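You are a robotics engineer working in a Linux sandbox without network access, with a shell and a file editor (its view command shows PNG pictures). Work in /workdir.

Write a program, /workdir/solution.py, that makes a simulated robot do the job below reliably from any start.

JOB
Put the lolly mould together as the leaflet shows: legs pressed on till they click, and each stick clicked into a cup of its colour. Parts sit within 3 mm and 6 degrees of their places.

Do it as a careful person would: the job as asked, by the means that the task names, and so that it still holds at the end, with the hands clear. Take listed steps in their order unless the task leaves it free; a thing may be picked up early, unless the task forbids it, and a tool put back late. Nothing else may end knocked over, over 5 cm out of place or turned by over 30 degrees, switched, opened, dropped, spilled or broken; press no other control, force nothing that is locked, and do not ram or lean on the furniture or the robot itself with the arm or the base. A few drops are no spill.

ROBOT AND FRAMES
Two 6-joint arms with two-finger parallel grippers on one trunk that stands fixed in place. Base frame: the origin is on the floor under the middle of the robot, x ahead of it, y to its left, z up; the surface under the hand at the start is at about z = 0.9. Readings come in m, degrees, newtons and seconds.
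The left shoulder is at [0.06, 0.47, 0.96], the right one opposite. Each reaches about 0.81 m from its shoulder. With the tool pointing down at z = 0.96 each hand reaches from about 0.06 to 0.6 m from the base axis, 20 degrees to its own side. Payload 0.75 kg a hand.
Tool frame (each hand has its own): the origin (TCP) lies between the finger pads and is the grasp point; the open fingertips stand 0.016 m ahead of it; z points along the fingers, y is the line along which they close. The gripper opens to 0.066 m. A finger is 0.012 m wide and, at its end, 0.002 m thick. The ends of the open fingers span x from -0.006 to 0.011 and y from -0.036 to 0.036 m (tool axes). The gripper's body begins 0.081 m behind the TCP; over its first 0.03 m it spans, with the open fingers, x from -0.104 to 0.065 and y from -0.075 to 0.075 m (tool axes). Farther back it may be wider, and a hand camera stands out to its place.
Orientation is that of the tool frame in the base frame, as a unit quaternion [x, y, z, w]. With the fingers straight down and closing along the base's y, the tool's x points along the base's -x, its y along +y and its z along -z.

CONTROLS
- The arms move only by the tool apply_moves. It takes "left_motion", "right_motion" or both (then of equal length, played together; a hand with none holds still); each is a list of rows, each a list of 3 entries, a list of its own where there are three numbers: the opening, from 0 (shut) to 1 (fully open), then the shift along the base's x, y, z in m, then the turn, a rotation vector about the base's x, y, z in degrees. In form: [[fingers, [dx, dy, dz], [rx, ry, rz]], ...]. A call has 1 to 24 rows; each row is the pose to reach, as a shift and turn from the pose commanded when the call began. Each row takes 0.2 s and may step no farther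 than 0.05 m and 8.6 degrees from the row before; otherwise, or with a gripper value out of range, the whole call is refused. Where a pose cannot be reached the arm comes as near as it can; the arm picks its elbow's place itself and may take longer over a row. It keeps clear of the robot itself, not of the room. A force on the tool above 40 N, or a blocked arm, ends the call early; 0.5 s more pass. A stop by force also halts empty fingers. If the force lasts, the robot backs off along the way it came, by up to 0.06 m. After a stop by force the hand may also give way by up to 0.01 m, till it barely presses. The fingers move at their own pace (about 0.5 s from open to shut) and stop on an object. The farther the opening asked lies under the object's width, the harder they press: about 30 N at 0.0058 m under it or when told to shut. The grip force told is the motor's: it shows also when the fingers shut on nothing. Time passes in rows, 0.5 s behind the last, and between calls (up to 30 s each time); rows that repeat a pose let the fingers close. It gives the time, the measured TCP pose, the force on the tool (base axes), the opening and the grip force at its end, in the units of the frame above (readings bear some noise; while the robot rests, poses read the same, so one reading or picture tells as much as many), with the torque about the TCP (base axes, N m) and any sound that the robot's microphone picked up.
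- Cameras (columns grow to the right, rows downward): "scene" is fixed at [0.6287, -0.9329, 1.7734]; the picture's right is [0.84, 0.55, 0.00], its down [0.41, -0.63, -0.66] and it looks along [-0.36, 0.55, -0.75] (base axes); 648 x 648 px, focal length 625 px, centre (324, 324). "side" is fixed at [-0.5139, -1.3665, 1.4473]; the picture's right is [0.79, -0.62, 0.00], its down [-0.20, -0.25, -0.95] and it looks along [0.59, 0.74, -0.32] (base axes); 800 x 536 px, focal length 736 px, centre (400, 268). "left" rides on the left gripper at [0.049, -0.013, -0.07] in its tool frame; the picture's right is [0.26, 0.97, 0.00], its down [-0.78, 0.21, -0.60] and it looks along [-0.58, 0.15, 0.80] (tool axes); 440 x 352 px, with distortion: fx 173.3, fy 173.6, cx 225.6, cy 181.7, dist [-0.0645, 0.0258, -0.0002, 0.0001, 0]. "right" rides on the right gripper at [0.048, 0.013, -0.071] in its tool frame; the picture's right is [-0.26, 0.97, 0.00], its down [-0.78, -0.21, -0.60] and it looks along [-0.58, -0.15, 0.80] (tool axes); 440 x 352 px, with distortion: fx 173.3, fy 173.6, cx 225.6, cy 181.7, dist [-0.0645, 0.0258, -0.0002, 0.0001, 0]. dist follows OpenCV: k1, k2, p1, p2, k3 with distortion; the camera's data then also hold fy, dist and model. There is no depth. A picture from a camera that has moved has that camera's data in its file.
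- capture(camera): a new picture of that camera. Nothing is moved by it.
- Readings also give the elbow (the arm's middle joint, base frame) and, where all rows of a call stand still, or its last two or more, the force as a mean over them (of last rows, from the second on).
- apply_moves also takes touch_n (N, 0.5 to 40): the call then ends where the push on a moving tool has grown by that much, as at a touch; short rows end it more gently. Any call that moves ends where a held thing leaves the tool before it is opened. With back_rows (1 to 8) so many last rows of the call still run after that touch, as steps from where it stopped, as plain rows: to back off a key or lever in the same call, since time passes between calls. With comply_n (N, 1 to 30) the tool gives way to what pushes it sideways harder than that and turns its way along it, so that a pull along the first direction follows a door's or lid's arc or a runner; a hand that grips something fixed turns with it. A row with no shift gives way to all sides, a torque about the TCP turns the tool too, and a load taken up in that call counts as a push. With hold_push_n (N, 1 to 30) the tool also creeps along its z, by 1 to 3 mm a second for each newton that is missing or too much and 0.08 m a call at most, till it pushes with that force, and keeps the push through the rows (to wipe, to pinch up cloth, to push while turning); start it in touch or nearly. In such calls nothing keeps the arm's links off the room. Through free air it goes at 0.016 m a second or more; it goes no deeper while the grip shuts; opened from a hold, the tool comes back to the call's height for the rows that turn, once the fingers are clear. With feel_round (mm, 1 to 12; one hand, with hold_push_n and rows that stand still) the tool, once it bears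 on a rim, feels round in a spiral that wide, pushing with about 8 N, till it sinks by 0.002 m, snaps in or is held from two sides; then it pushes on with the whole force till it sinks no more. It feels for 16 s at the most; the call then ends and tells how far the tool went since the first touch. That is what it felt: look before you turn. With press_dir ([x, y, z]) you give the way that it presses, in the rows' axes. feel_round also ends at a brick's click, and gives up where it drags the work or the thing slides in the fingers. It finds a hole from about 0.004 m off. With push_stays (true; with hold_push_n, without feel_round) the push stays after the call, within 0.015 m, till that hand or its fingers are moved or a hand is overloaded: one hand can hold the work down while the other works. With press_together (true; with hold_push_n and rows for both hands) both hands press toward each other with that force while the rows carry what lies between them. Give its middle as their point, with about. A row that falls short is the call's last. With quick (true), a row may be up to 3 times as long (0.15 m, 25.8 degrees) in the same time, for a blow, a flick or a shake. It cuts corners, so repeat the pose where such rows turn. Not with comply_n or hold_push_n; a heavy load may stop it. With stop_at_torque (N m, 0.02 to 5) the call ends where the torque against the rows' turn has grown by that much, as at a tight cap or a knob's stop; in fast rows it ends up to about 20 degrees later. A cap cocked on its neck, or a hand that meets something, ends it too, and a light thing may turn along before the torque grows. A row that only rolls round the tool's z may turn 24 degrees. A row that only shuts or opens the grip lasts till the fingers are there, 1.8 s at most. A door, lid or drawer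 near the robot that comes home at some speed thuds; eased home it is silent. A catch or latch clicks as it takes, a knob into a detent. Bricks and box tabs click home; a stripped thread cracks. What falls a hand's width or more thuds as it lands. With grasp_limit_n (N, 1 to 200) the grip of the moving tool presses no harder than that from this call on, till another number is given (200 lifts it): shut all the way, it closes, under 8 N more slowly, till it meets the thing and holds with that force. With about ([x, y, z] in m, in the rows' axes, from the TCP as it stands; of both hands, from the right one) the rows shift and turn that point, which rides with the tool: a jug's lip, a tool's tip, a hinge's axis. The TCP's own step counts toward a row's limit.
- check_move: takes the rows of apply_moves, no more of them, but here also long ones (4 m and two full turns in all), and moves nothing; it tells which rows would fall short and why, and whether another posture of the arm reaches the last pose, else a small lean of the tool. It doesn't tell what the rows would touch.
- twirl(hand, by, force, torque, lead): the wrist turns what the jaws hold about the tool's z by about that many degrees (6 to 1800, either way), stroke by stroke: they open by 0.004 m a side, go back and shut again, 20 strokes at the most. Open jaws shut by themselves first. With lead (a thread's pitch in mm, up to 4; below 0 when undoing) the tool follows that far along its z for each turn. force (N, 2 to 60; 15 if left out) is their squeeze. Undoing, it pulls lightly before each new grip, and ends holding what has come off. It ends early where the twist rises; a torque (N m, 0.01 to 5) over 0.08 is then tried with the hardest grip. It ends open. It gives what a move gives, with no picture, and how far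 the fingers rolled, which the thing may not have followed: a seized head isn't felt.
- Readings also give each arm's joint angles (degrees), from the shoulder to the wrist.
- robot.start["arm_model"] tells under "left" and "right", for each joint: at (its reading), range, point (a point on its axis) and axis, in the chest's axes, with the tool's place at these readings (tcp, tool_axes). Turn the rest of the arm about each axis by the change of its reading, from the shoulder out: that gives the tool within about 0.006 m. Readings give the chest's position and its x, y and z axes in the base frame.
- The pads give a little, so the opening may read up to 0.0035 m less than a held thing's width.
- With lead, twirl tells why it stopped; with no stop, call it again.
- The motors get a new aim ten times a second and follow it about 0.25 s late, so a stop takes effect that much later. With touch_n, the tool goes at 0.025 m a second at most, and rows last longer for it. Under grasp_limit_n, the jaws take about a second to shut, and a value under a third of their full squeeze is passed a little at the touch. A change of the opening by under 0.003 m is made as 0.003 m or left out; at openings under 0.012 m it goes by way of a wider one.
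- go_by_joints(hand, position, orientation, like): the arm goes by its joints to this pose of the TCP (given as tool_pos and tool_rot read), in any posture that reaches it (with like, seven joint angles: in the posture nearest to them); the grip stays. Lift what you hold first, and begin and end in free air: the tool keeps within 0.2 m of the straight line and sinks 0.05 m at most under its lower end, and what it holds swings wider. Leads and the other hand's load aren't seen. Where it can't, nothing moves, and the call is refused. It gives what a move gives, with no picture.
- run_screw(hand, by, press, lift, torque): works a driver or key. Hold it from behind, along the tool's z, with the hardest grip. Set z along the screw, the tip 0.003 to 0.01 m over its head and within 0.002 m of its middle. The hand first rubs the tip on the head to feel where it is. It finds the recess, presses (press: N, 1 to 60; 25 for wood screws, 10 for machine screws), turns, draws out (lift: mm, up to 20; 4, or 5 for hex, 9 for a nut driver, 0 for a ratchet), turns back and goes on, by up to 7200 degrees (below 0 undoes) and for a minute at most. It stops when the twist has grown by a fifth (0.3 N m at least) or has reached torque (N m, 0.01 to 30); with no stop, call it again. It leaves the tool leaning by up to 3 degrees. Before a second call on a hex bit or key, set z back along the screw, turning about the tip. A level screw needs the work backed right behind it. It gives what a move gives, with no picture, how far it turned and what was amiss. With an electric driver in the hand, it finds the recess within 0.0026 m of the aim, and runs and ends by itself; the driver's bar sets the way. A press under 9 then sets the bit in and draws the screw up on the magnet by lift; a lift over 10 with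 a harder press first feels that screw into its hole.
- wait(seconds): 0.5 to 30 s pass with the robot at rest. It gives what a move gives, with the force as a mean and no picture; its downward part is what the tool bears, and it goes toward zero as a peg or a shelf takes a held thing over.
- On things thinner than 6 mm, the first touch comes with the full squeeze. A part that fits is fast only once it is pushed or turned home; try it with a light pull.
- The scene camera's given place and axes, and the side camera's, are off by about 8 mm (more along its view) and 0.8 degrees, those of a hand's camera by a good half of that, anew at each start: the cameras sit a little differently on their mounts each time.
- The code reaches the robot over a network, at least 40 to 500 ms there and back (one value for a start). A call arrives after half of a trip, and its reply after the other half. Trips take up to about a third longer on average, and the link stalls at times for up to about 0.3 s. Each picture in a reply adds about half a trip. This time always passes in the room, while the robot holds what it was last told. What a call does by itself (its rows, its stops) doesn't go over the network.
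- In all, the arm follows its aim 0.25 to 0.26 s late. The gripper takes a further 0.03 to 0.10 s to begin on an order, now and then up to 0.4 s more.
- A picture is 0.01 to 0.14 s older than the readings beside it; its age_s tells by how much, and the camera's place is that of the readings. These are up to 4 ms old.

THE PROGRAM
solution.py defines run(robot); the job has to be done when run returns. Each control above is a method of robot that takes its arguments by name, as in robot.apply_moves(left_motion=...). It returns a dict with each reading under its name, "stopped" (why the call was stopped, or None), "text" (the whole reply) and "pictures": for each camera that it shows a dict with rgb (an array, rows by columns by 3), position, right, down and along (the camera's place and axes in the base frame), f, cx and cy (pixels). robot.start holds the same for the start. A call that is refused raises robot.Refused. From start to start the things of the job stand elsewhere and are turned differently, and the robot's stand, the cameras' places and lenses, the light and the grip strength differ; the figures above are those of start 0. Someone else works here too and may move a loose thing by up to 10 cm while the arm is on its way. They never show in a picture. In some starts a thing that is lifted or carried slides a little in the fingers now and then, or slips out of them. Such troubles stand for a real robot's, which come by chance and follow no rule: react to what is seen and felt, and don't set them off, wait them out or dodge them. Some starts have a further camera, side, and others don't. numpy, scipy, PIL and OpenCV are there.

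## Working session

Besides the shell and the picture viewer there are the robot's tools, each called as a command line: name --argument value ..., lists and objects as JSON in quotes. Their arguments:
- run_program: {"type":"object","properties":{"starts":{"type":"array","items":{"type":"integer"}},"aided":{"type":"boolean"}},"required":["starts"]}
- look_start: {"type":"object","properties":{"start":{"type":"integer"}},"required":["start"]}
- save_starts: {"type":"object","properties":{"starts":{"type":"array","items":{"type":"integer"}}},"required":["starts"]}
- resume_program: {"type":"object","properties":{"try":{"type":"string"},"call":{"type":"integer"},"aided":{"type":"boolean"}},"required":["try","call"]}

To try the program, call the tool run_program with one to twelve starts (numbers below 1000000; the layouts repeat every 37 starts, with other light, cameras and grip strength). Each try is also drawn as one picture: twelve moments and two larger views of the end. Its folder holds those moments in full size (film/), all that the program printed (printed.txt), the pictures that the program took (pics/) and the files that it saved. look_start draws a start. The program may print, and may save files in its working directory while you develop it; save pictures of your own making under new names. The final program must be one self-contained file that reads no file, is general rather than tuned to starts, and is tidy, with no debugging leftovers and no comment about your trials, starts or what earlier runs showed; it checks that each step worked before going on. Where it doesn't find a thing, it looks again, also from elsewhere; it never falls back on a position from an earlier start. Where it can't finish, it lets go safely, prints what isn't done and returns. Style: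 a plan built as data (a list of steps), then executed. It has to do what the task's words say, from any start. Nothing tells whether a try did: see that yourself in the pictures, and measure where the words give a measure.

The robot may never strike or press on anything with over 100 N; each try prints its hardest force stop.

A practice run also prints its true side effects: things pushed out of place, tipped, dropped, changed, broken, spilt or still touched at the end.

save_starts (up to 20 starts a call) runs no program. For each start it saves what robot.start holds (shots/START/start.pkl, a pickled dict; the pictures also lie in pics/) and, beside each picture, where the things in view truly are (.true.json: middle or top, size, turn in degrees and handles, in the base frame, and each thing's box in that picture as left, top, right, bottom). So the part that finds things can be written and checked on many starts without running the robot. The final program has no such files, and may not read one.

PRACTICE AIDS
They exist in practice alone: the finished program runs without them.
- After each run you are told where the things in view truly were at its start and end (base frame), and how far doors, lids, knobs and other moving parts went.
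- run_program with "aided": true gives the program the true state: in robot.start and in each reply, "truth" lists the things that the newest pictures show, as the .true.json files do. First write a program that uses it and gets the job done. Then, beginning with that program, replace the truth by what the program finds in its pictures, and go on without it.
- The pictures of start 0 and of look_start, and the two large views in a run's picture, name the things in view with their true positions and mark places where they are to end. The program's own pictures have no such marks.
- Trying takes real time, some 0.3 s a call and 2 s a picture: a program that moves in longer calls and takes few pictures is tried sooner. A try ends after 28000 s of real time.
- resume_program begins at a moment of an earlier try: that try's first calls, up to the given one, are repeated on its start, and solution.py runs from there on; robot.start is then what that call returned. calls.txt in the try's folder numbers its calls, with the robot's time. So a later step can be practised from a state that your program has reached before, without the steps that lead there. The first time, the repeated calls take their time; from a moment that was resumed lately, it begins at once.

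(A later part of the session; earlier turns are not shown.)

```bash
cd /workdir/dev; cat src/f_chain.py src/g_arm.py src/h_room.py
```

```text
# ---------------------------------------------------------------- the arm's joints

class Chain:
    """The six joints of one arm: waist, shoulder, elbow and a wrist whose three axes meet."""
    JOINTS = [0, 1, 3, 4, 5, 6]

    def __init__(self, model, chest):
        self.limits = np.array(model["range"])[self.JOINTS] * DEG
        self.points = carry(chest, np.array(model["point"])[self.JOINTS])
        self.axes = unit(np.array(model["axis"])[self.JOINTS] @ chest[:3, :3].T)
        self.tool = chest @ pose(Rotation.from_matrix(np.array(model["tool_axes"]).T).as_matrix(), model["tcp"])
        self.points, self.axes, self.tool = self.placed(-np.array(model["at"])[self.JOINTS] * DEG)
        self.shoulder, elbow, wrist = self.points[[1, 2, 4]]
        self.wrist_in_tool = carry(inverse(self.tool), wrist)
        self.ahead = unit(np.cross(self.axes[1], UP))
        self.lengths = [np.linalg.norm(link) for link in (elbow - self.shoulder, wrist - elbow)]
        self.slopes = [np.arctan2(link[2], link @ self.ahead) for link in (elbow - self.shoulder, wrist - elbow)]

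    def placed(self, angles):
        """The joints' points and axes, and the tool's pose, at these angles."""
        T, points, axes = np.eye(4), [], []
        for point, axis, angle in zip(self.points, self.axes, angles):
            points.append(carry(T, point))
            axes.append(T[:3, :3] @ axis)
            R = rot(axis * angle)
            T = T @ pose(R, point - R @ point)
        return np.array(points), np.array(axes), T @ self.tool

    def twists(self, angles):
        """The tool's motion about the base frame's origin for each joint (columns)."""
        points, axes, _ = self.placed(angles)
        return np.vstack([axes.T, np.cross(points, axes).T])

    def solve(self, tools):
        """Joint angles for tool poses, and how far (rad) they stay from limits, a stretched arm and a straight wrist."""
        wrist = tools[..., :3, :3] @ self.wrist_in_tool + tools[..., :3, 3] - self.shoulder
        heading = np.arctan2(np.cross(self.ahead, wrist)[..., 2], wrist @ self.ahead)
        span = np.linalg.norm(wrist, axis=-1)
        upper, fore = self.lengths
        cosine = (span ** 2 - upper ** 2 - fore ** 2) / (2 * upper * fore)
        bend = np.arccos(cosine.clip(-1, 1))
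        slope = np.arcsin(wrist[..., 2] / span) + np.arctan2(fore * np.sin(bend), upper + fore * np.cos(bend))
        shoulder, pitch = self.slopes[0] - slope, self.slopes[1] - slope + bend
        undone = turns(self.axes[1], -pitch) @ turns(UP, -heading)
        basis = np.array([self.axes[3], self.axes[4], np.cross(self.axes[3], self.axes[4])])
        M = basis @ undone @ tools[..., :3, :3] @ self.tool[:3, :3].T @ basis.T
        angles = np.stack([heading * self.axes[0, 2], shoulder, pitch - shoulder, np.arctan2(M[..., 1, 0], -M[..., 2, 0]),
                           np.arccos(M[..., 0, 0].clip(-1, 1)), np.arctan2(M[..., 0, 1], M[..., 0, 2])], -1)
        margin = np.minimum(angles - self.limits[:, 0], self.limits[:, 1] - angles).min(-1)
        stretch = np.where(cosine < 1, bend - 20 * DEG, 1 - cosine - 20 * DEG)
        return angles, np.minimum.reduce([margin, stretch, angles[..., 4] - 10 * DEG])


# ---------------------------------------------------------------- the arms

FULL_GAP = 66 * MM
STIFFNESS = np.array([85.0, 265, 227, 25, 60, 15])      # N m per rad of each joint
TYPICAL_PLAY = np.array([0.17, 0.42, 0.42, 0.12, 0.2, 0.2]) * DEG


class Tool(Body):
    """A gripper. It lies off its reading by errors of the joints, and by a rest that changes as it moves."""
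    ERRORS = np.r_[np.full(6, 1.0 * DEG), np.full(3, 1.0 * DEG), spread(1.2, 3), np.full(3, 3 * MM)]
    REST = spread(0.5, 1.8)

    def __init__(self, estimate, chain, reading):
        super().__init__(estimate, "tool")
        self.chain, self.errors = chain, estimate.add(len(self.ERRORS))
        estimate.reset(self.errors, np.diag(self.ERRORS ** 2))
        self.put(None, reading, self.REST)
        self.gains = self.gains_at(reading)

    def gains_at(self, reading):
        """Its motion, in its own axes, for each error: joint offsets, sag under weight, its mount, the arm's place."""
        twists = self.chain.twists(self.chain.solve(reading)[0])
        levers = (np.cross(twists[:3].T, carry(reading, [0, 0, -0.12])) + twists[3:].T)[:, 2]
        sag = (twists * levers)[:, [1, 2, 4]] / [0.5, 0.3, 0.08]
        to_own = adjoint(inverse(reading))
        return np.hstack([to_own @ twists, to_own @ sag, np.eye(6), to_own[:, 3:]])

    def moved_to(self, reading):
        step = inverse(self.anchor) @ reading
        way = np.linalg.norm(step[:3, 3]) / 0.25 + np.linalg.norm(rotvec(step)) / (60 * DEG)
        if way > 0.002:
            self.estimate.fade(self.block, np.exp(-way - 0.01), self.REST)
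        self.anchor, self.gains = reading, self.gains_at(reading)

    @property
    def local(self):
        return nudge(self.anchor, self.gains @ self.estimate.mean[self.errors] + self.estimate.mean[self.block])

    def jacobian(self):
        J = super().jacobian()
        J[:, self.errors] = J[:, self.block] @ self.gains
        return J

    def reading_for(self, T):
        """What the arm will read when the tool truly is at T."""
        reading = T
        for _ in range(2):
            error = self.gains_at(reading) @ self.estimate.mean[self.errors] + self.estimate.mean[self.block]
            reading = T @ inverse(nudge(np.eye(4), error))
        return reading


class Arm:
    """One arm with its gripper and camera. Poses are true ones unless they are called readings."""

    def __init__(self, robot, estimate, hand):
        start = robot.start
        self.robot, self.hand, self.side = robot, hand, 1 if hand == "left" else -1
        self.chain = Chain(start["arm_model"][hand], pose(np.array(start["chest axes"]).T, start["chest position"]))
        self.tool = Tool(estimate, self.chain, self.reading_in(start))
        self.camera = Body(estimate, "camera")
        picture = start["pictures"].get(hand) or robot.capture(camera=hand)["pictures"][hand]
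        axes = Rotation.from_matrix(np.array([picture["right"], picture["down"], picture["along"]]).T).as_matrix()
        self.camera.put(self.tool, inverse(self.tool.anchor) @ pose(axes, picture["position"]), spread(0.35, 5))
        self.play, self.lead = TYPICAL_PLAY.copy(), np.zeros(6)
        self.opening, self.gap, self.held, self.hold, self.clicks, self.looks = FULL_GAP, -1.0, None, None, 0, 0
        self.take_in(start)

    def reading_in(self, reply):
        return pose(Rotation.from_quat(reply[self.hand + "_tool_rot"]).as_matrix(), reply[self.hand + "_tool_pos"])

    def take_in(self, reply):
        self.tool.moved_to(self.reading_in(reply))
        self.angles = self.chain.solve(self.tool.anchor)[0]
        self.force = np.array(reply[self.hand + "_wrist_force"])
        if abs(reply[self.hand + "_finger_gap"] - self.gap) > 0.3 * MM:
            self.gap = reply[self.hand + "_finger_gap"]
            self.tool.reshape(hand_shapes(self.gap))

    def give(self, force):
        """How far the joints' aims must lead them for the tool to push with this force."""
        return self.chain.twists(self.angles).T @ np.r_[np.cross(self.tool.anchor[:3, 3], force), force] / STIFFNESS

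    def send(self, aims, **options):
        """One call that takes the joints' aims through these angles."""
        start = self.chain.placed(self.angles + self.lead)[2]
        rows = []
        for aim in aims:
            T = self.chain.placed(aim)[2]
            turn = rotvec(T[:3, :3] @ start[:3, :3].T) / DEG
            rows.append([float(np.clip(self.opening / FULL_GAP, 0, 1)), (T[:3, 3] - start[:3, 3]).tolist(), turn.tolist()])
        try:
            reply = self.robot.apply_moves(**{self.hand + "_motion": rows}, **options)
        except self.robot.Refused as refusal:
            raise Failed(f"a move was refused: {refusal}")
        for arm in self.pair:
            before = arm.angles
            arm.take_in(reply)
            arm.lead = arm.lead + before - arm.angles
        self.clicks += any(sound in reply["text"] for sound in ("snap", "click"))
        self.lead = self.give(-self.force) if reply["stopped"] else aims[-1] - self.angles
        if reply["stopped"]:
            raise Failed(f"the {self.hand} arm stopped: {reply['stopped']}")

    def follow(self, path, free=True):
        """Goes through a list of joint angles. Each joint's aim leads it by the play that its friction makes."""
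        for first in range(0, len(path), 23):
            aims, last, start = [], self.angles, self.lead
            lead = start
            for angles in path[first:first + 23]:
                wanted = np.clip(0.7 * lead + 20 * (angles - last), -self.play, self.play)
                lead = lead + (wanted - lead) / max(1, np.abs(wanted - lead).max() / (1.2 * DEG))
                aims.append(angles + lead)
                last = angles
            self.send(aims + aims[-1:])
            if free:
                self.lead = np.where(np.abs(lead) > 0.9 * self.play, lead, np.clip(self.lead, -self.play, self.play))

    def glide(self, goal, pace=12 * MM, free=True, onward=None):
        """Goes to a pose in a straight line, by steps of pace, and perhaps onward to a second one."""
        readings = [self.tool.anchor]
        for T in [goal] if onward is None else [goal, onward]:
            start, end = readings[-1], self.tool.reading_for(T)
            step = inverse(start) @ end
            count = 1 + int(max(np.linalg.norm(step[:3, 3]) / pace, np.linalg.norm(rotvec(step)) / (4 * DEG)))
            readings += [blend(start, end, (k + 1) / count) for k in range(count)]
        path, margin = self.chain.solve(np.array(readings[1:]))
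        if margin.min() < -15 * DEG:
            raise Failed(f"a pose is out of the {self.hand} arm's reach")
        self.follow(list(path), free)

    def miss(self, goal):
        """How far the fingers and what they hold are from where they should be."""
        step = inverse(self.tool.pose) @ goal
        return np.linalg.norm(step[:3, 3]) + 0.05 * np.linalg.norm(rotvec(step))

    def settle(self, goal, tolerance=1.2 * MM, pace=12 * MM):
        for _ in range(3):
            if self.miss(goal) > tolerance:
                self.glide(goal, pace)

    def grip(self, opening):
        """Opens or shuts the fingers and waits till they rest."""
        self.opening = opening
        self.send([self.angles + self.lead] * 4)

    def press(self, newtons):
        """Pushes straight down, harder row by row."""
        start, end = self.lead, self.give(-UP * newtons)
        count = 4 + int(np.abs(end - start).max() / (1.5 * DEG))
        self.send([self.angles + start + (end - start) * min(1, (k + 1) / count) for k in range(count + 1)])


# ---------------------------------------------------------------- keeping clear

def backed(T, distance):
    """The tool pose T, drawn back along its fingers."""
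    return T @ at(z=-distance)


def raised(T, height):
    return at(z=height) @ T


@lru_cache(maxsize=None)
def hand_at(millimetres):
    return Body(Estimate(), "tool", hand_shapes(millimetres * MM))


def hand_with(opening):
    return hand_at(int(round(opening / MM)))


class Room:
    """What is in an arm's way: the counter and some bodies, each with its pose."""

    def __init__(self, placed):
        self.points = np.vstack([carry(T, body.points) for body, T in placed])
        blocks = [shape.planes @ inverse(T) for body, T in placed for shape in body.solids if isinstance(shape, Block)]
        self.planes = np.vstack(blocks)
        self.starts = np.cumsum([0] + [len(planes) for planes in blocks[:-1]])

    def from_blocks(self, points):
        return np.maximum.reduceat(points @ self.planes[:, :3].T + self.planes[:, 3], self.starts, axis=1).min()

    def gap(self, body, T, counter=True):
        """The distance of a body at pose T from the rest."""
        points = carry(T, body.points)
        gap = min(self.from_blocks(points), points[:, 2].min() - TABLE + 3 * MM if counter else 1.0)
        others = carry(inverse(T), self.points)
        others = others[((others - body.middle) ** 2).sum(1) < (body.radius + 0.05) ** 2]
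        return min([gap] + [shape.distance(others).min() for shape in body.solids if len(others)])

    def arm_gap(self, arm, T, opening, angles, held=None):
        forearm = np.linspace(*arm.chain.placed(angles)[0][[2, 4]], 8)
        gap = min(self.gap(hand_with(opening), T), self.from_blocks(forearm) - 40 * MM)
        return min(gap, self.gap(held, T @ held.local)) if held else gap


def strain(angles, margin):
    """How awkward postures are; infinite where they cannot be taken."""
    cost = (np.maximum(0, 15 - margin / DEG) / 8) ** 2 + (angles[..., 3] / (60 * DEG)) ** 2 + (angles[..., 5] / (130 * DEG)) ** 2
    return np.where(margin > 2 * DEG, cost, np.inf)


def crowding(gap, wanted=12 * MM):
    return (3 * max(0, 1 - gap / wanted)) ** 2 if gap > 0.25 * wanted else np.inf


def cheapest(costs, extra, tries=12):
    """The least total of costs[i] + extra(i) and its index; extra is slow and never negative."""
    best = (np.inf, None)
    for i in np.argsort(costs)[:tries]:
        if costs[i] >= best[0]:
            break
        best = min(best, (costs[i] + extra(i), i), key=lambda pair: pair[0])
    return best


def within_reach(arm, T):
    """T, drawn toward the shoulder as far as it takes to reach it."""
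    for _ in range(15):
        if arm.chain.solve(T)[1] > 0:
            break
        T = shifted(T, 10 * MM * unit((arm.chain.shoulder - T[:3, 3]) * [1, 1, 0]))
    return T


def free_path(arm, room, goal):
    """Joint angles, row by row, that take the arm to a pose clear of everything; slow where it is tight."""
    start, opening = arm.tool.pose, max(arm.gap, arm.opening)

    def gap_at(angles):
        T = arm.chain.placed(angles)[2]
        return room.arm_gap(arm, T, opening, angles, arm.held), T
    ends = [gap_at(arm.chain.solve(T)[0]) for T in (start, goal)]
    for rises in sorted(product((0, 0.025, 0.05, 0.08, 0.12, 0.18), repeat=2), key=sum):
        vias = ([start] + [within_reach(arm, raised(start, rises[0]))] * (rises[0] > 0)
                + [within_reach(arm, raised(goal, rises[1]))] * (rises[1] > 0) + [goal])
        course = CourseOf(arm.chain.solve(np.array(vias))[0])
        marks, s = [], 0.0
        gap, T = ends[0]
        while s < len(vias) - 1:
            ahead = inverse(T) @ arm.chain.placed(course(s + 0.01))[2]
            rate = max(np.linalg.norm(ahead[:3, 3]) / np.clip(5 * MM + 0.6 * gap, 8 * MM, 32 * MM),
                       np.linalg.norm(rotvec(ahead)) / (5.5 * DEG), 0.005)
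            s = min(s + 0.01 / rate, np.floor(s) + 1)
            gap, T = gap_at(course(s))
            if gap < min([22 * MM] + [min(0.7 * end, end - 2 * MM) + 0.25 * np.linalg.norm((T - E)[:2, 3]) for end, E in ends]):
                break
            marks.append(s)
        else:
            readings = [arm.tool.anchor] + [arm.tool.reading_for(T) for T in vias[1:]]
            return list(map(CourseOf(arm.chain.solve(np.array(readings))[0]), marks))
    raise Failed(f"no free way for the {arm.hand} arm")


class CourseOf:
    """Joint angles along straight pieces between postures; piece k runs from k to k + 1."""

    def __init__(self, postures):
        self.postures = postures

    def __call__(self, s):
        k = min(int(s), len(self.postures) - 2)
        return self.postures[k] + (s - k) * (self.postures[k + 1] - self.postures[k])
```

```bash
cd /workdir/dev; cat src/i_world.py
```

```text
# ---------------------------------------------------------------- finding things

DOWN = pose(np.diag([-1.0, 1.0, -1.0]))

# The two rims (r, z in mm) on which a round part lies when it is on its side.
RIMS = {"cup": [((10.1, 3.6), (17.8, 64.6))], "leg": [((12, 4.8), (9.1, SHOULDER))],
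        "stick": [((19.4, 55.2), (7.5, 91.8)), ((3.3, 1.5), (19.4, DISC))]}

# Where to look for parts, in the kit's frame (mm), and the part of the counter where they may be.
LOOKOUTS = [("left", 60, 70), ("left", -90, 70), ("right", 320, 20), ("left", 20, 190), ("right", 480, 40), ("right", 420, 170),
            ("right", 250, 130), ("left", 120, -30), ("left", -100, -30), ("left", -120, 190), ("left", 150, 170),
            ("right", 570, 150), ("right", 550, -20), ("left", -230, 60)]
WORK_AREA = ((-290, -110), (680, 290))


def leaning(heading, lean):
    """The tool's turn with its fingers leaning from straight down toward a heading."""
    return at(yaw=heading) @ pose(rot([0, -lean, 0])) @ DOWN


def lying(rims):
    """A round part on its side, its middle over the origin and its top toward x."""
    (r0, z0), (r1, z1) = np.array(rims) * MM
    R = rot([0, np.pi / 2 - np.arctan2(r1 - r0, z1 - z0), 0])
    return pose(R, -(R @ [0, 0, 45 * MM]) * [1, 1, 0] - (R @ [r0, 0, z0]) * UP)


def rest_poses(kind, step=15):
    """The ways in which a part can rest on a level surface at the origin."""
    yaws = [at(yaw=yaw * DEG) for yaw in range(0, 360, step)]
    if kind == "bar":
        return [at(yaw=yaw * DEG) for yaw in range(-135, -44, 5)]
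    return [np.eye(4)] * (kind != "stick") + [yaw @ lying(rims) for rims in RIMS[kind] for yaw in yaws]


def grid(xs, ys, step):
    return np.array([(x, y, 0.0) for x in np.arange(xs[0], xs[1] + step / 2, step) for y in np.arange(ys[0], ys[1] + step / 2, step)])


class World:
    """The robot's picture of its work, and the looking that keeps it true."""

    def __init__(self, robot):
        self.robot, self.estimate = robot, Estimate()
        self.arms = self.left, self.right = [Arm(robot, self.estimate, hand) for hand in HANDS]
        self.left.pair = self.right.pair = self.arms
        self.kit = Body(self.estimate, "kit", kit_shapes())
        self.leaflet = Body(self.estimate, "leaflet", leaflet_shapes())
        self.stand = Body(self.estimate, "stand", stand_shapes())
        kinds = [("bar", None), ("leg", None), ("leg", None)] + [(k, c) for k in ("stick", "cup") for c in COLOURS * 2]
        self.parts = [Body(self.estimate, kind, part_shapes(kind, colour), colour) for kind, colour in kinds]
        self.bar = self.parts[0]
        self.seated = set()

    def bodies(self):
        return [body for body in [self.left.tool, self.right.tool, self.kit, self.leaflet, self.stand] + self.parts if body.known]

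    def room(self, *without, instead=()):
        return Room([(body, body.pose) for body in self.bodies() if body not in without] + list(instead))

    def other(self, arm):
        return self.right if arm is self.left else self.left

    def travel(self, arm, goal):
        if arm.miss(goal) > 2 * MM:
            arm.follow(free_path(arm, self.room(arm.tool, arm.held), goal))
            if arm.held:
                arm.held.loosen(spread([2, 2, 0.5], [1.5, 1.5, 1.5]))

    def ground(self, point):
        """The height of what a thing would rest on at this point."""
        x, y, _ = np.abs(carry(inverse(self.kit.pose), point) / MM - [0, 61, 0])
        if x < 210 and y < 92:
            return TABLE + (KIT_TOP if carry(inverse(self.kit.pose), point)[1] > 31 * MM else KIT_PLATE) * MM
        x, y, _ = np.abs(carry(inverse(self.stand.pose), point) / MM)
        return TABLE + (STAND_FLOOR * MM if self.stand.known and x < 165 and y < 42 else 0)

    # ------------------------------------------------------------ single pictures

    def fit(self, view, arm, body, limit=30):
        return fit(view, arm.camera, body, self.bodies(), limit)

    def look(self, arm):
        """Takes a picture and lays the large things on it, which tells where the camera is."""
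        view = View(self.robot.capture(camera=arm.hand)["pictures"][arm.hand])
        if not arm.held and arm.gap > 40 * MM and arm.looks < 3:
            arm.looks += bool(fit(view, arm.camera, arm.tool, []))
        self.stand.loosen(spread([0, 0, 0.05], [0.2, 0.2, 0]))
        large = [body for body in (self.bar, self.stand, self.kit) if body.known and body is not arm.held]
        large.sort(key=lambda body: -Outline(view, arm.camera, body, self.bodies()).count)
        view.fits = {body: self.fit(view, arm, body) for body in large}
        return view

    def search(self, view, arm, body, seeds, span, sigma):
        """Looks for a body round some poses, up to span away on the level. Leaves it where it suits best."""
        before, saved = (body.parent, body.anchor, body.known), self.estimate.saved()
        screens, ranked = [self.left.tool, self.right.tool], []
        for seed in seeds:
            body.put(None, seed, sigma)
            outline = Outline(view, arm.camera, body, screens, spacing=4)
            if outline.count >= 12:
                some = slice(None, None, max(1, outline.count // 50))
                shifts = grid((-span, span), (-span, span), 2 * np.linalg.norm(seed[:3, 3] - arm.camera.pose[:3, 3]) / view.focal[0])
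                pixels = view.project(carry(outline.to_camera, outline.points[some] + shifts[:, None]))
                scores = view.agreement(pixels, outline.normals[some], outline.looks[some], 1.2) * outline.count / (outline.count + 15)
                ranked.append((scores.max(), shifted(seed, shifts[scores.argmax()])))
        best = (0, None)
        for _, T in sorted(ranked, key=lambda pair: -pair[0])[:6]:
            self.estimate.restore(saved)
            body.put(None, T, sigma, pivot=carry(T, body.middle))
            result = self.fit(view, arm, body, limit=8)
            if result and result.hits >= MIN_HITS[body.kind] and result.merit > best[0]:
                best = (result.merit, (T, self.estimate.saved()))
        body.parent, body.anchor, body.known = (None, best[1][0], True) if best[1] else before
        self.estimate.restore(best[1][1] if best[1] else saved)
        return best[1] is not None

    def fill_kit(self, view, arm):
        """Notes which parts stand in the kit's own places."""
        places = [("leg", at(x * MM, y * MM, KIT_PLATE * MM)) for x, y in KIT_LEGS]
        places += [(kind, at(x * MM, y * MM, KIT_SOCKET * MM)) for kind, y in KIT_ROWS.items() for x in KIT_SLOTS]
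        for kind, place in places:
            T = self.kit.pose @ place
            if any(part.known and np.linalg.norm(part.pose[:3, 3] - T[:3, 3]) < 15 * MM for part in self.parts):
                continue
            pixels = view.project(carry(inverse(arm.camera.pose) @ T, np.outer(np.linspace(55, 75, 5) * MM, UP)))
            colour = None if kind == "leg" else max(COLOURS, key=lambda c: view.read(view.shares[c], pixels[None]).mean())
            part = next((p for p in self.parts if not p.known and (p.kind, p.colour) == (kind, colour)), None)
            if part:
                saved = self.estimate.saved()
                part.put(self.kit, place, spread(0.7, [0.5, 0.5, 0.3]))
                result = self.fit(view, arm, part)
                if not result or result.hits < MIN_HITS[kind]:
                    part.known = False
                    self.estimate.restore(saved)

    def blobs(self, view, arm, colour):
        """Points of the work area over which the picture shows this colour where no known part explains it."""
        mask = np.uint8(view.shares[colour] > 0.5)
        for part in self.parts:
            seen = carry(inverse(arm.camera.pose) @ part.pose, part.points)
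            if part.known and part.colour == colour and seen[:, 2].min() > 0.01:
                hull = cv2.convexHull(np.int32(view.project(seen)))
                cv2.polylines(cv2.fillConvexPoly(mask, hull, 0), [hull], True, 0, 5)
        _, _, stats, middles = cv2.connectedComponentsWithStats(mask)
        eye, points = arm.camera.pose[:3, 3], []
        for area, middle in sorted(zip(stats[1:, cv2.CC_STAT_AREA], middles[1:]), key=lambda pair: -pair[0])[:8]:
            ray = arm.camera.pose[:3, :3] @ view.rays(middle)
            depth = (TABLE + 30 * MM - eye[2]) / min(ray[2], -1e-3)
            local = carry(inverse(self.kit.pose), eye + ray * depth)[:2] / MM
            if area * (depth / view.focal[0] / MM) ** 2 > 250 and (local > WORK_AREA[0]).all() and (local < WORK_AREA[1]).all():
                points.append(eye + ray * depth)
        return points

    def search_near(self, view, arm, part, points, span):
        """Looks for a loose part round some points, in each way that it can rest."""
        places = [at(point[0], point[1], self.ground(point)) for point in points]
        seeds = [place @ rest for place in places for rest in rest_poses(part.kind)]
        return self.search(view, arm, part, seeds, span, spread([2.5, 2.5, 8], [15, 15, 1.5]))

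    def scan(self, view, arm):
        """Looks through a picture for the coloured parts that are still missing."""
        for colour in COLOURS:
            for point in self.blobs(view, arm, colour):
                missing = {part.kind: part for part in self.parts if not part.known and part.colour == colour}
                any(self.search_near(view, arm, missing[kind], [point], 30 * MM) for kind in sorted(missing))

    # ------------------------------------------------------------ looking round

    def viewpoint(self, arm, point, distance):
        """A free pose from which the camera has the point ahead of the fingers."""
        radial = np.arctan2(*(point - arm.chain.shoulder)[1::-1])
        options = list(product(radial * np.array([0, 0.5, 1, 1.4]), np.arange(-10, 56, 13) * DEG, (1, 1.2, 1.45)))
        sight = unit(np.array([-0.15, 0.05 * arm.side, 1]))
        tools = np.array([at(*point) @ leaning(heading, lean) @ at(*(-arm.camera.local[:3, 3] - sight * distance * scale))
                          for heading, lean, scale in options])
        angles, margin = arm.chain.solve(tools)
        costs = strain(angles, margin) + [heading ** 2 + (lean / (25 * DEG)) ** 2 + 8 * (scale - 1) for heading, lean, scale in options]
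        room = self.room(arm.tool, arm.held)
        _, i = cheapest(costs, lambda i: crowding(room.arm_gap(arm, tools[i], FULL_GAP, angles[i], arm.held), 40 * MM), 40)
        return None if i is None else tools[i]

    def inspect(self, arm, point, distance=0.24):
        """Goes to look at a point; gives the picture, or None if there is no place to look from."""
        goal = self.viewpoint(arm, point, distance)
        if goal is None:
            return None
        if not arm.held:
            arm.opening = FULL_GAP
        self.travel(arm, goal)
        return self.look(arm)

    def park(self, arm):
        goal = at(0.27, 0.33 * arm.side, TABLE + 0.24) @ leaning(-0.5 * arm.side, 0.15)
        if arm.side * arm.tool.pose[1, 3] < 0.28 or arm.tool.pose[2, 3] < TABLE + 0.2:
            self.travel(arm, goal)

    def make_way(self, arm, point):
        """Takes the other arm away if it is near a point where this one is to work."""
        other = self.other(arm)
        if np.linalg.norm((other.tool.pose[:3, 3] - point)[:2]) < 0.3 or other.side * (other.tool.pose[1, 3] - point[1]) < 0.1:
            self.park(other)

    def find_large(self, arm, body, middle, height):
        """Finds the bar or the stand, which lie across the robot's front, somewhere round a point."""
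        for dx, dy in ((0, 0), (0.08, 0), (-0.05, 0.08), (-0.05, -0.08), (0.12, 0.08), (0.12, -0.08)):
            point = np.array([middle[0] + dx, middle[1] + dy, TABLE])
            self.make_way(arm, point)
            view = self.inspect(arm, point, 0.32)
            seeds = [at(x, y, height, yaw * DEG) for x, y, _ in grid((-0.1, 0.1), (-0.08, 0.08), 0.1) + point
                     for yaw in range(-118, -61, 4)]
            if view and self.search(view, arm, body, seeds, 0.055, spread([0.1, 0.1, 4], [20, 20, 0.3])):
                return view
        raise Failed(f"the {body} was not found")

    def survey(self):
        view = self.find_large(self.left, self.bar, (0.37, 0.17), TABLE + KIT_BED * MM)
        self.kit.put(None, at(*self.bar.pose[:2, 3], TABLE, yaw_of(self.bar.pose)), spread([0.05, 0.05, 4], [20, 20, 0.2]))
        self.bar.put(self.kit, at(z=KIT_BED * MM), spread([0.1, 0.1, 0.2], [1, 0.7, 0.2]))
        self.leaflet.put(self.kit, np.eye(4), spread(0, 0))
        self.fit(view, self.left, self.bar, limit=6)
        self.fit(view, self.left, self.kit)
        self.fill_kit(view, self.left)
        self.scan(view, self.left)
        self.scan(self.find_large(self.right, self.stand, carry(self.kit.pose, [0.41, 0.05, 0]), TABLE), self.right)
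        self.gather(lambda: all(part.known for part in self.parts))

    def gather(self, enough):
        """Looks from place after place till enough parts are known."""
        for hand, x, y in LOOKOUTS:
            if enough():
                return
            arm, point = self.arms[HANDS.index(hand)], carry(self.kit.pose, [x * MM, y * MM, 0.03])
            self.make_way(arm, point)
            view = self.inspect(arm, point)
            if view:
                self.fill_kit(view, arm)
                self.scan(view, arm)
```

```bash
cd /workdir/dev; cat src/j_routes.py src/k_work.py src/l_run.py
```

```text
# ---------------------------------------------------------------- grips and routes

PINCH = np.array([3.5, 0, 8]) * MM      # the point between the fingertips that meets a part's axis
SLACK = 7 * MM                          # between each open finger and the part
APPROACH = 45 * MM                      # the last, straight piece of the way to a grip
LIFT = 28 * MM                          # a part is lifted straight up by this much


class Grip:
    """A way to hold a part: the tool's pose in the part's frame, with the copies that the part's symmetry gives."""

    def __init__(self, kind, tool, width, cost=0.0, seats=True):
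        self.spins = np.array([at(yaw=spin * DEG) for spin in range(0, 360, 180 if kind == "bar" else 15)])
        self.tool, self.tools, self.width, self.cost, self.seats = tool, self.spins @ tool, width, cost, seats
        self.span = min(width + 2 * SLACK, FULL_GAP)


def grips(kind, leans, width, height, x=0, heading=0, best=32, cost=0.0, seats=True):
    return [Grip(kind, at(x * MM, 0, height * MM) @ leaning(heading * DEG, lean * DEG) @ at(*-PINCH), width * MM,
                 cost + min(((lean - best) / 18) ** 2, 4 + abs(lean) / 30), seats) for lean in leans]


UPRIGHT, SIDEWAYS = (10, 22, 32, 42, 50, 57), (-68, -58, 66, 74, 90, -90)
GRIPS = {
    "leg": grips("leg", UPRIGHT + SIDEWAYS, 18, 70),
    "cup": grips("cup", UPRIGHT + SIDEWAYS, 36, 73),
    "stick": (grips("stick", UPRIGHT + SIDEWAYS[:4], 15, 83)
              + grips("stick", (50, 60, 70, 85, 107, -107), 38.8, 53.8, best=60, seats=False)
              + grips("stick", (75, 90, 107, 125, -90, -107, -125), 6.4, 28, best=100, cost=1, seats=False)),
    "bar": (grips("bar", (0, 15, 25, 35, 45), 48, 5, best=25)
            + [grip for x in (-88, 88) for grip in grips("bar", (-12, 0, 12, 24), 14, 8.5, x, 90, best=5, seats=False)]),
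}


class Route:
    """The first leg of a part's way to its seat: which arm takes it and how, and where it then goes."""

    def __init__(self, cost=np.inf, arm=None, grip=None, spin=None, then=None, spot=None):
        self.cost, self.arm, self.grip, self.spin, self.then, self.spot = cost, arm, grip, spin, then, spot


def best_of(routes):
    return min(routes, key=lambda route: route.cost, default=Route())


class Planner:
    """Finds how a part can get to its seat: directly, from hand to hand, or by way of a free spot."""

    def __init__(self, world, part, seat, rise):
        self.world, self.part, self.seat = world, part, seat
        self.room = world.room(part, world.left.tool, world.right.tool)
        self.seat_costs = {grip: grip.cost + self.station(world.right, grip, seat, rise)[0] for grip in GRIPS[part.kind] if grip.seats}
        self.seat_costs = {grip: cost for grip, cost in self.seat_costs.items() if cost < np.inf}
        self.handover = lru_cache(maxsize=None)(self.handover)

    def station(self, arm, grip, place, rise=LIFT, limit=np.inf):
        """The cost of taking or leaving the part at a place with a grip, and the index of the grip's best copy."""
        tools = place @ grip.tools
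        stages = np.array([raised(tools, 4 * MM), backed(tools, APPROACH), raised(tools, rise)])
        angles, margin = arm.chain.solve(stages)
        costs = strain(angles, margin).max(0)

        def crowded(i):
            gap = self.room.arm_gap(arm, stages[0, i], grip.span, angles[0, i])
            for k in (1, 2):
                if gap > 3 * MM:
                    gap = min(gap, self.room.arm_gap(arm, stages[k, i], grip.span, angles[k, i]))
            return crowding(gap)
        return cheapest(np.where(costs < limit, costs, np.inf), crowded, 24)

    def pick(self, arm, onward, place, then):
        """The best grip for an arm at a place, given what each grip costs from there on."""
        best = Route()
        for grip in sorted(onward, key=onward.get):
            cost, i = self.station(arm, grip, place, limit=best.cost - onward[grip])
            if cost + onward[grip] < best.cost:
                best = Route(cost + onward[grip], arm, grip, grip.spins[i], then)
        return best

    def handover(self, given):
        """For the left hand's grip: the cost, the part's pose in the air, and the right hand's grip with its spin."""
        world, part = self.world, self.part
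        giver = Room([(hand_with(given.width + SLACK), given.tool)])
        takes = [(cost + crowding(giver.gap(hand_with(grip.span), spin @ grip.tool, False), 20 * MM), grip, spin)
                 for grip, cost in self.seat_costs.items() for spin in grip.spins]
        takes = sorted((take for take in takes if take[0] < np.inf), key=lambda take: take[0])[:16]
        if not takes:
            return np.inf, None, None, None
        tilts = [pose(rot([a * DEG, b * DEG, 0])) for a, b in ((0, 0), (20, 0), (-20, 0), (0, 20), (0, -20), (-40, 0), (-30, -25))]
        options = list(product(world.kit.pose[0, 3] + np.array([0.03, 0.08]), (-0.07, 0, 0.07), (0.07, 0.11, 0.15),
                               tilts[:1] if part.kind == "bar" else tilts, range(0, 360, 15)))
        places = np.array([at(x, y, TABLE + z) @ tilt @ at(yaw=yaw * DEG) for x, y, z, tilt, yaw in options])
        left_angles, margin = world.left.chain.solve(np.array([places @ given.tool, backed(places @ given.tool, APPROACH)]))
        costs = strain(left_angles, margin).max(0) + 10 * (places[:, 2, 3] - TABLE) + 4 * (1 - places[:, 2, 2])
        order = np.argsort(costs)[:500]
        tools = places[order, None] @ np.array([spin @ grip.tool for _, grip, spin in takes])
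        angles, margin = world.right.chain.solve(np.array([tools, backed(tools, APPROACH)]))
        costs = strain(angles, margin).max(0) + costs[order, None] + [cost for cost, _, _ in takes]
        which, costs = costs.argmin(1), costs.min(1)

        def crowded(i):
            place, j = places[order[i]], which[i]
            return crowding(min(self.room.gap(part, place), self.room.arm_gap(world.right, tools[i, j], FULL_GAP, angles[0, i, j]),
                                self.room.arm_gap(world.left, place @ given.tool, FULL_GAP, left_angles[0, order[i]])), 35 * MM)
        cost, i = cheapest(costs, crowded, 80)
        return (np.inf, None, None, None) if i is None else (cost, places[order[i]], *takes[which[i]][1:])

    def onward(self, place):
        """The best route from a place that does without setting the part down."""
        route = self.pick(self.world.right, self.seat_costs, place, "seat")
        if route.cost > 4 and self.part.kind in ("stick", "bar"):
            reached = [grip for grip in GRIPS[self.part.kind]
                       if not grip.seats and self.station(self.world.left, grip, place)[0] < np.inf]
            costs = {grip: 4 + grip.cost + self.handover(grip)[0] for grip in reached}
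            route = best_of([route, self.pick(self.world.left, costs, place, "hand over")])
        return route

    def spots(self, upright):
        """Free places to set the part down, each with a cost for the risk that it tips or rolls off."""
        kit, kind = self.world.kit.pose, self.part.kind
        if upright:
            spots = [(1.0, at(x * MM, y * MM, KIT_PLATE * MM)) for x, y in product((115, 150), (0,))]
            spots += [(0.0, at(x * MM, KIT_ROWS["cup"] * MM, KIT_SOCKET * MM)) for x in KIT_SLOTS[-2:] if kind == "cup"]
            spots += [(1.0 + (y < 0), at(x * MM, y * MM)) for x, y in product((245, 280, 320, 360), (-25, 5, 45, 85, 125))]
        else:
            spots = [(1.0, at(x * MM, y * MM, z * MM) @ rest) for x, y, z in ((135, 0, KIT_PLATE), (280, -15, 0), (330, -15, 0), (270, 60, 0))
                     for rest in rest_poses(kind, 45)[kind != "stick":][:8]]
        others = self.world.room(self.part, self.world.left.tool, self.world.right.tool, self.world.kit)
        spots = [(cost + crowding(others.gap(self.part, kit @ spot, False), 30 * MM), kit @ spot) for cost, spot in spots]
        return [spot for spot in spots if spot[0] < np.inf]

    def set_down(self, arm, grip_costs, upright):
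        """The best grip and spot for an arm to leave the part where it can go on from."""
        spots = [(cost + self.onward(spot).cost, spot) for cost, spot in self.spots(upright)]
        best = Route()
        for cost, spot in sorted(spots, key=lambda pair: pair[0]):
            if cost + min(grip_costs.values(), default=np.inf) < best.cost:
                route = self.pick(arm, {grip: cost + extra for grip, extra in grip_costs.items()}, spot, "set down")
                if route.cost < best.cost:
                    best, route.spot = route, spot @ route.spin
        return best

    def route(self):
        place = self.part.pose
        best = self.onward(place)
        ways = [upright for upright in (True, False) if self.part.kind != "bar" and not (upright and self.part.kind == "stick")]
        for upright, arm in product(ways, self.world.arms):
            if best.cost > (7 if upright else 25):
                picks = {grip: self.station(arm, grip, place) for grip in GRIPS[self.part.kind]}
                costs = {grip: 4 + grip.cost + cost for grip, (cost, _) in picks.items() if cost < np.inf}
                route = self.set_down(arm, costs, upright) if costs else Route()
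                if route.cost < best.cost:
                    best, route.spin = route, route.grip.spins[picks[route.grip][1]]
        return best


# ---------------------------------------------------------------- handling parts

class Moved(Failed):
    """A thing is not where it was; it has been found again, and the way to it has to be planned anew."""


class Hands:
    """Taking, passing on and putting down."""

    def __init__(self, world):
        self.world = world

    def watch(self, arm, *parts):
        """Looks, and lays what the hand holds and some more parts on the picture."""
        view = self.world.look(arm)
        for part in [arm.held] * bool(arm.held) + list(parts):
            if part not in view.fits:
                view.fits[part] = self.world.fit(view, arm, part)
        return view

    def sight(self, arm, part):
        """Makes sure of a part that the hand is about to take."""
        view = self.watch(arm, part)
        if view.fits[part]:
            return
        part.loosen(spread(4, 5))
        if not self.world.fit(view, arm, part):
            raise Failed(f"the {part} was not seen")

    def close_on(self, arm, part, grip, spin):
        """Brings the open fingers round a part and shuts them."""
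        arm.opening = grip.span
        self.world.travel(arm, backed(part.pose @ spin @ grip.tool, APPROACH))
        for _ in range(3):
            self.sight(arm, part)
            goal = backed(part.pose @ spin @ grip.tool, APPROACH)
            if arm.miss(goal) < 7 * MM:
                break
            arm.glide(goal)
        goal = part.pose @ spin @ grip.tool
        if arm.miss(backed(goal, APPROACH)) > 3 * MM:
            arm.glide(backed(goal, 0.7 * APPROACH), onward=goal)
        else:
            arm.glide(goal)
        arm.settle(goal, 2.8 * MM)
        arm.grip(0)
        if not grip.width - 5 * MM < arm.gap < grip.width + 3 * MM:
            self.let_go(arm, grip)
            raise Failed(f"the fingers missed the {part}")

    def attach(self, arm, part, grip, spin):
        """Notes that the hand has the part, centred between the fingers and flat against them."""
        local = inverse(arm.tool.pose) @ part.pose @ spin
        pinch = carry(grip.tool, PINCH)
        pivot = carry(local, pinch) * [1, 0, 1]
        R = turn_onto(local[:3, :3] @ grip.tool[:3, 1], np.eye(3)[1]) @ local[:3, :3]
        part.put(arm.tool, pose(R, pivot - R @ pinch), spread([1.5, 3, 1.5], [2, 0.5, 2]), pivot)
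        arm.held, arm.hold = part, grip

    def let_go(self, arm, grip):
        arm.held = None
        arm.grip(grip.span)
        arm.glide(backed(arm.tool.pose, APPROACH))

    def take(self, arm, part, grip, spin):
        self.world.make_way(arm, part.pose[:3, 3])
        self.close_on(arm, part, grip, spin)
        self.attach(arm, part, grip, spin)
        arm.glide(raised(arm.tool.pose, LIFT), 8 * MM)

    def hand_over(self, planner):
        left, right = self.world.arms
        part, given = left.held, left.hold
        _, place, grip, spin = planner.handover(given)
        self.world.make_way(left, place[:3, 3])
        self.world.travel(left, place @ inverse(part.local))
        self.watch(left)
        self.close_on(right, part, grip, spin)
        self.attach(right, part, grip, spin)
        self.let_go(left, given)
        self.world.park(left)

    def line_up(self, arm, target, halts, *neighbours):
        """Holds the part over its place at one height after another, till it is seen to be within each tolerance."""
        part = arm.held

        def goal(height):
            return raised(target(), height * MM) @ inverse(part.local)
        self.world.travel(arm, goal(halts[0][0] + 5))
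        for index, (height, tolerance) in enumerate(halts):
            if index:
                arm.glide(goal(height), 8 * MM)
            self.watch(arm, *neighbours)
            for attempt in range(6):
                if part.astray(target()) < tolerance * MM * (1 + attempt / 6):
                    break
                arm.glide(goal(height), 8 * MM)
        return goal

    def set_down(self, arm, spot):
        part = arm.held
        self.world.make_way(arm, spot[:3, 3])
        goal = self.line_up(arm, lambda: spot, [(LIFT / MM, 8)])
        arm.glide(goal(12), onward=goal(0), pace=6 * MM)
        arm.settle(goal(0), 1.5 * MM)
        part.put(None, spot, spread([1, 1, 5], [3, 3, 0.5]))
        self.let_go(arm, arm.hold)


# ---------------------------------------------------------------- the job

class Seating:
    """How a kind of part is fitted: the height of its seat on what bears it, the heights over the seat
    (with tolerances) at which it is lined up, the height at which that ends, and the push that clicks it home."""

    def __init__(self, on, z, halts, end, push=0):
        self.on, self.z, self.halts, self.end, self.push = on, z, halts, end, push


SEATINGS = {
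    "leg": Seating("stand", STAND_FLOOR, [(32, 8), (19, 1.2)], 6, push=25),
    "bar": Seating("stand", STAND_FLOOR + SHOULDER, [(34, 8), (21, 1.3)], 1),
    "cup": Seating("bar", BAR_TOP - COLLAR, [(73, 3), (25, 1.8)], 4),
    "stick": Seating("cup", CUP_TOP - DISC, [(64, 6), (12, 1.2)], 3, push=25),
}


class Step:
    """One part to fit: its kind, its place along the stand (mm, toward the robot's right) and its colour."""

    def __init__(self, kind, x=0, colour=None):
        self.kind, self.x, self.colour, self.seating, self.part = kind, x, colour, SEATINGS[kind], None

    def __str__(self):
        return " ".join(filter(None, [self.colour, self.kind, f"at {self.x} mm"]))


PLAN = ([Step("leg", x) for x in PEGS[::-1]] + [Step("bar")]
        + [Step(kind, x, colour) for kind in ("cup", "stick") for x, colour in zip(CUP_HOLES, COLOURS * 2)])


class Job:
    def __init__(self, robot):
        self.world = World(robot)
        self.hands = Hands(self.world)

    def support(self, step):
        """What bears a step's part, and the seat's pose on it."""
        seating = step.seating
        if seating.on == "cup":
            return next(s.part for s in PLAN if (s.kind, s.x) == ("cup", step.x)), at(z=seating.z * MM)
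        return getattr(self.world, seating.on), at(step.x * MM, 0, seating.z * MM)

    def planner(self, step, part):
        support, local = self.support(step)
        return Planner(self.world, part, support.pose @ local, step.seating.halts[0][0] * MM)

    def fetch(self, step):
        """Gets a part for the step into the right hand."""
        world, hands = self.world, self.hands
        for _ in range(4):
            free = [p for p in world.parts if p.known and p not in world.seated and (p.kind, p.colour) == (step.kind, step.colour)]
            part = min(free, key=lambda p: p.pose[1, 3])
            planner = self.planner(step, part)
            route = planner.route()
            if not route.arm:
                raise Failed(f"no grip on the {part} was found")
            hands.take(route.arm, part, route.grip, route.spin)
            if route.then == "set down":
                hands.set_down(route.arm, route.spot)
                continue
            if route.then == "hand over":
                hands.hand_over(planner)
            return

    def seat(self, step):
        world, hands, arm, seating = self.world, self.hands, self.world.right, step.seating
        part, grip = arm.held, arm.hold
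        support, local = self.support(step)
        planner = self.planner(step, part)
        _, i = planner.station(arm, grip, planner.seat, seating.halts[0][0] * MM)
        local = local @ grip.spins[i]
        world.make_way(arm, support.pose[:3, 3])
        goal = hands.line_up(arm, lambda: support.pose @ local, seating.halts, support)
        arm.glide(goal(seating.end), 4 * MM, free=False)
        hands.watch(arm, support)
        if seating.push:
            arm.press(seating.push)
            hands.watch(arm, support)
            arm.press(0)
        part.put(support, local, spread(2, 2))
        hands.let_go(arm, grip)
        hands.watch(arm, support, part)
        part.put(support, local, spread(0.4, 0.3))
        world.seated.add(part)
        step.part = part


def run(robot):
    job = Job(robot)
    job.world.survey()
    for step in PLAN:
        job.fetch(step)
        job.seat(step)
```

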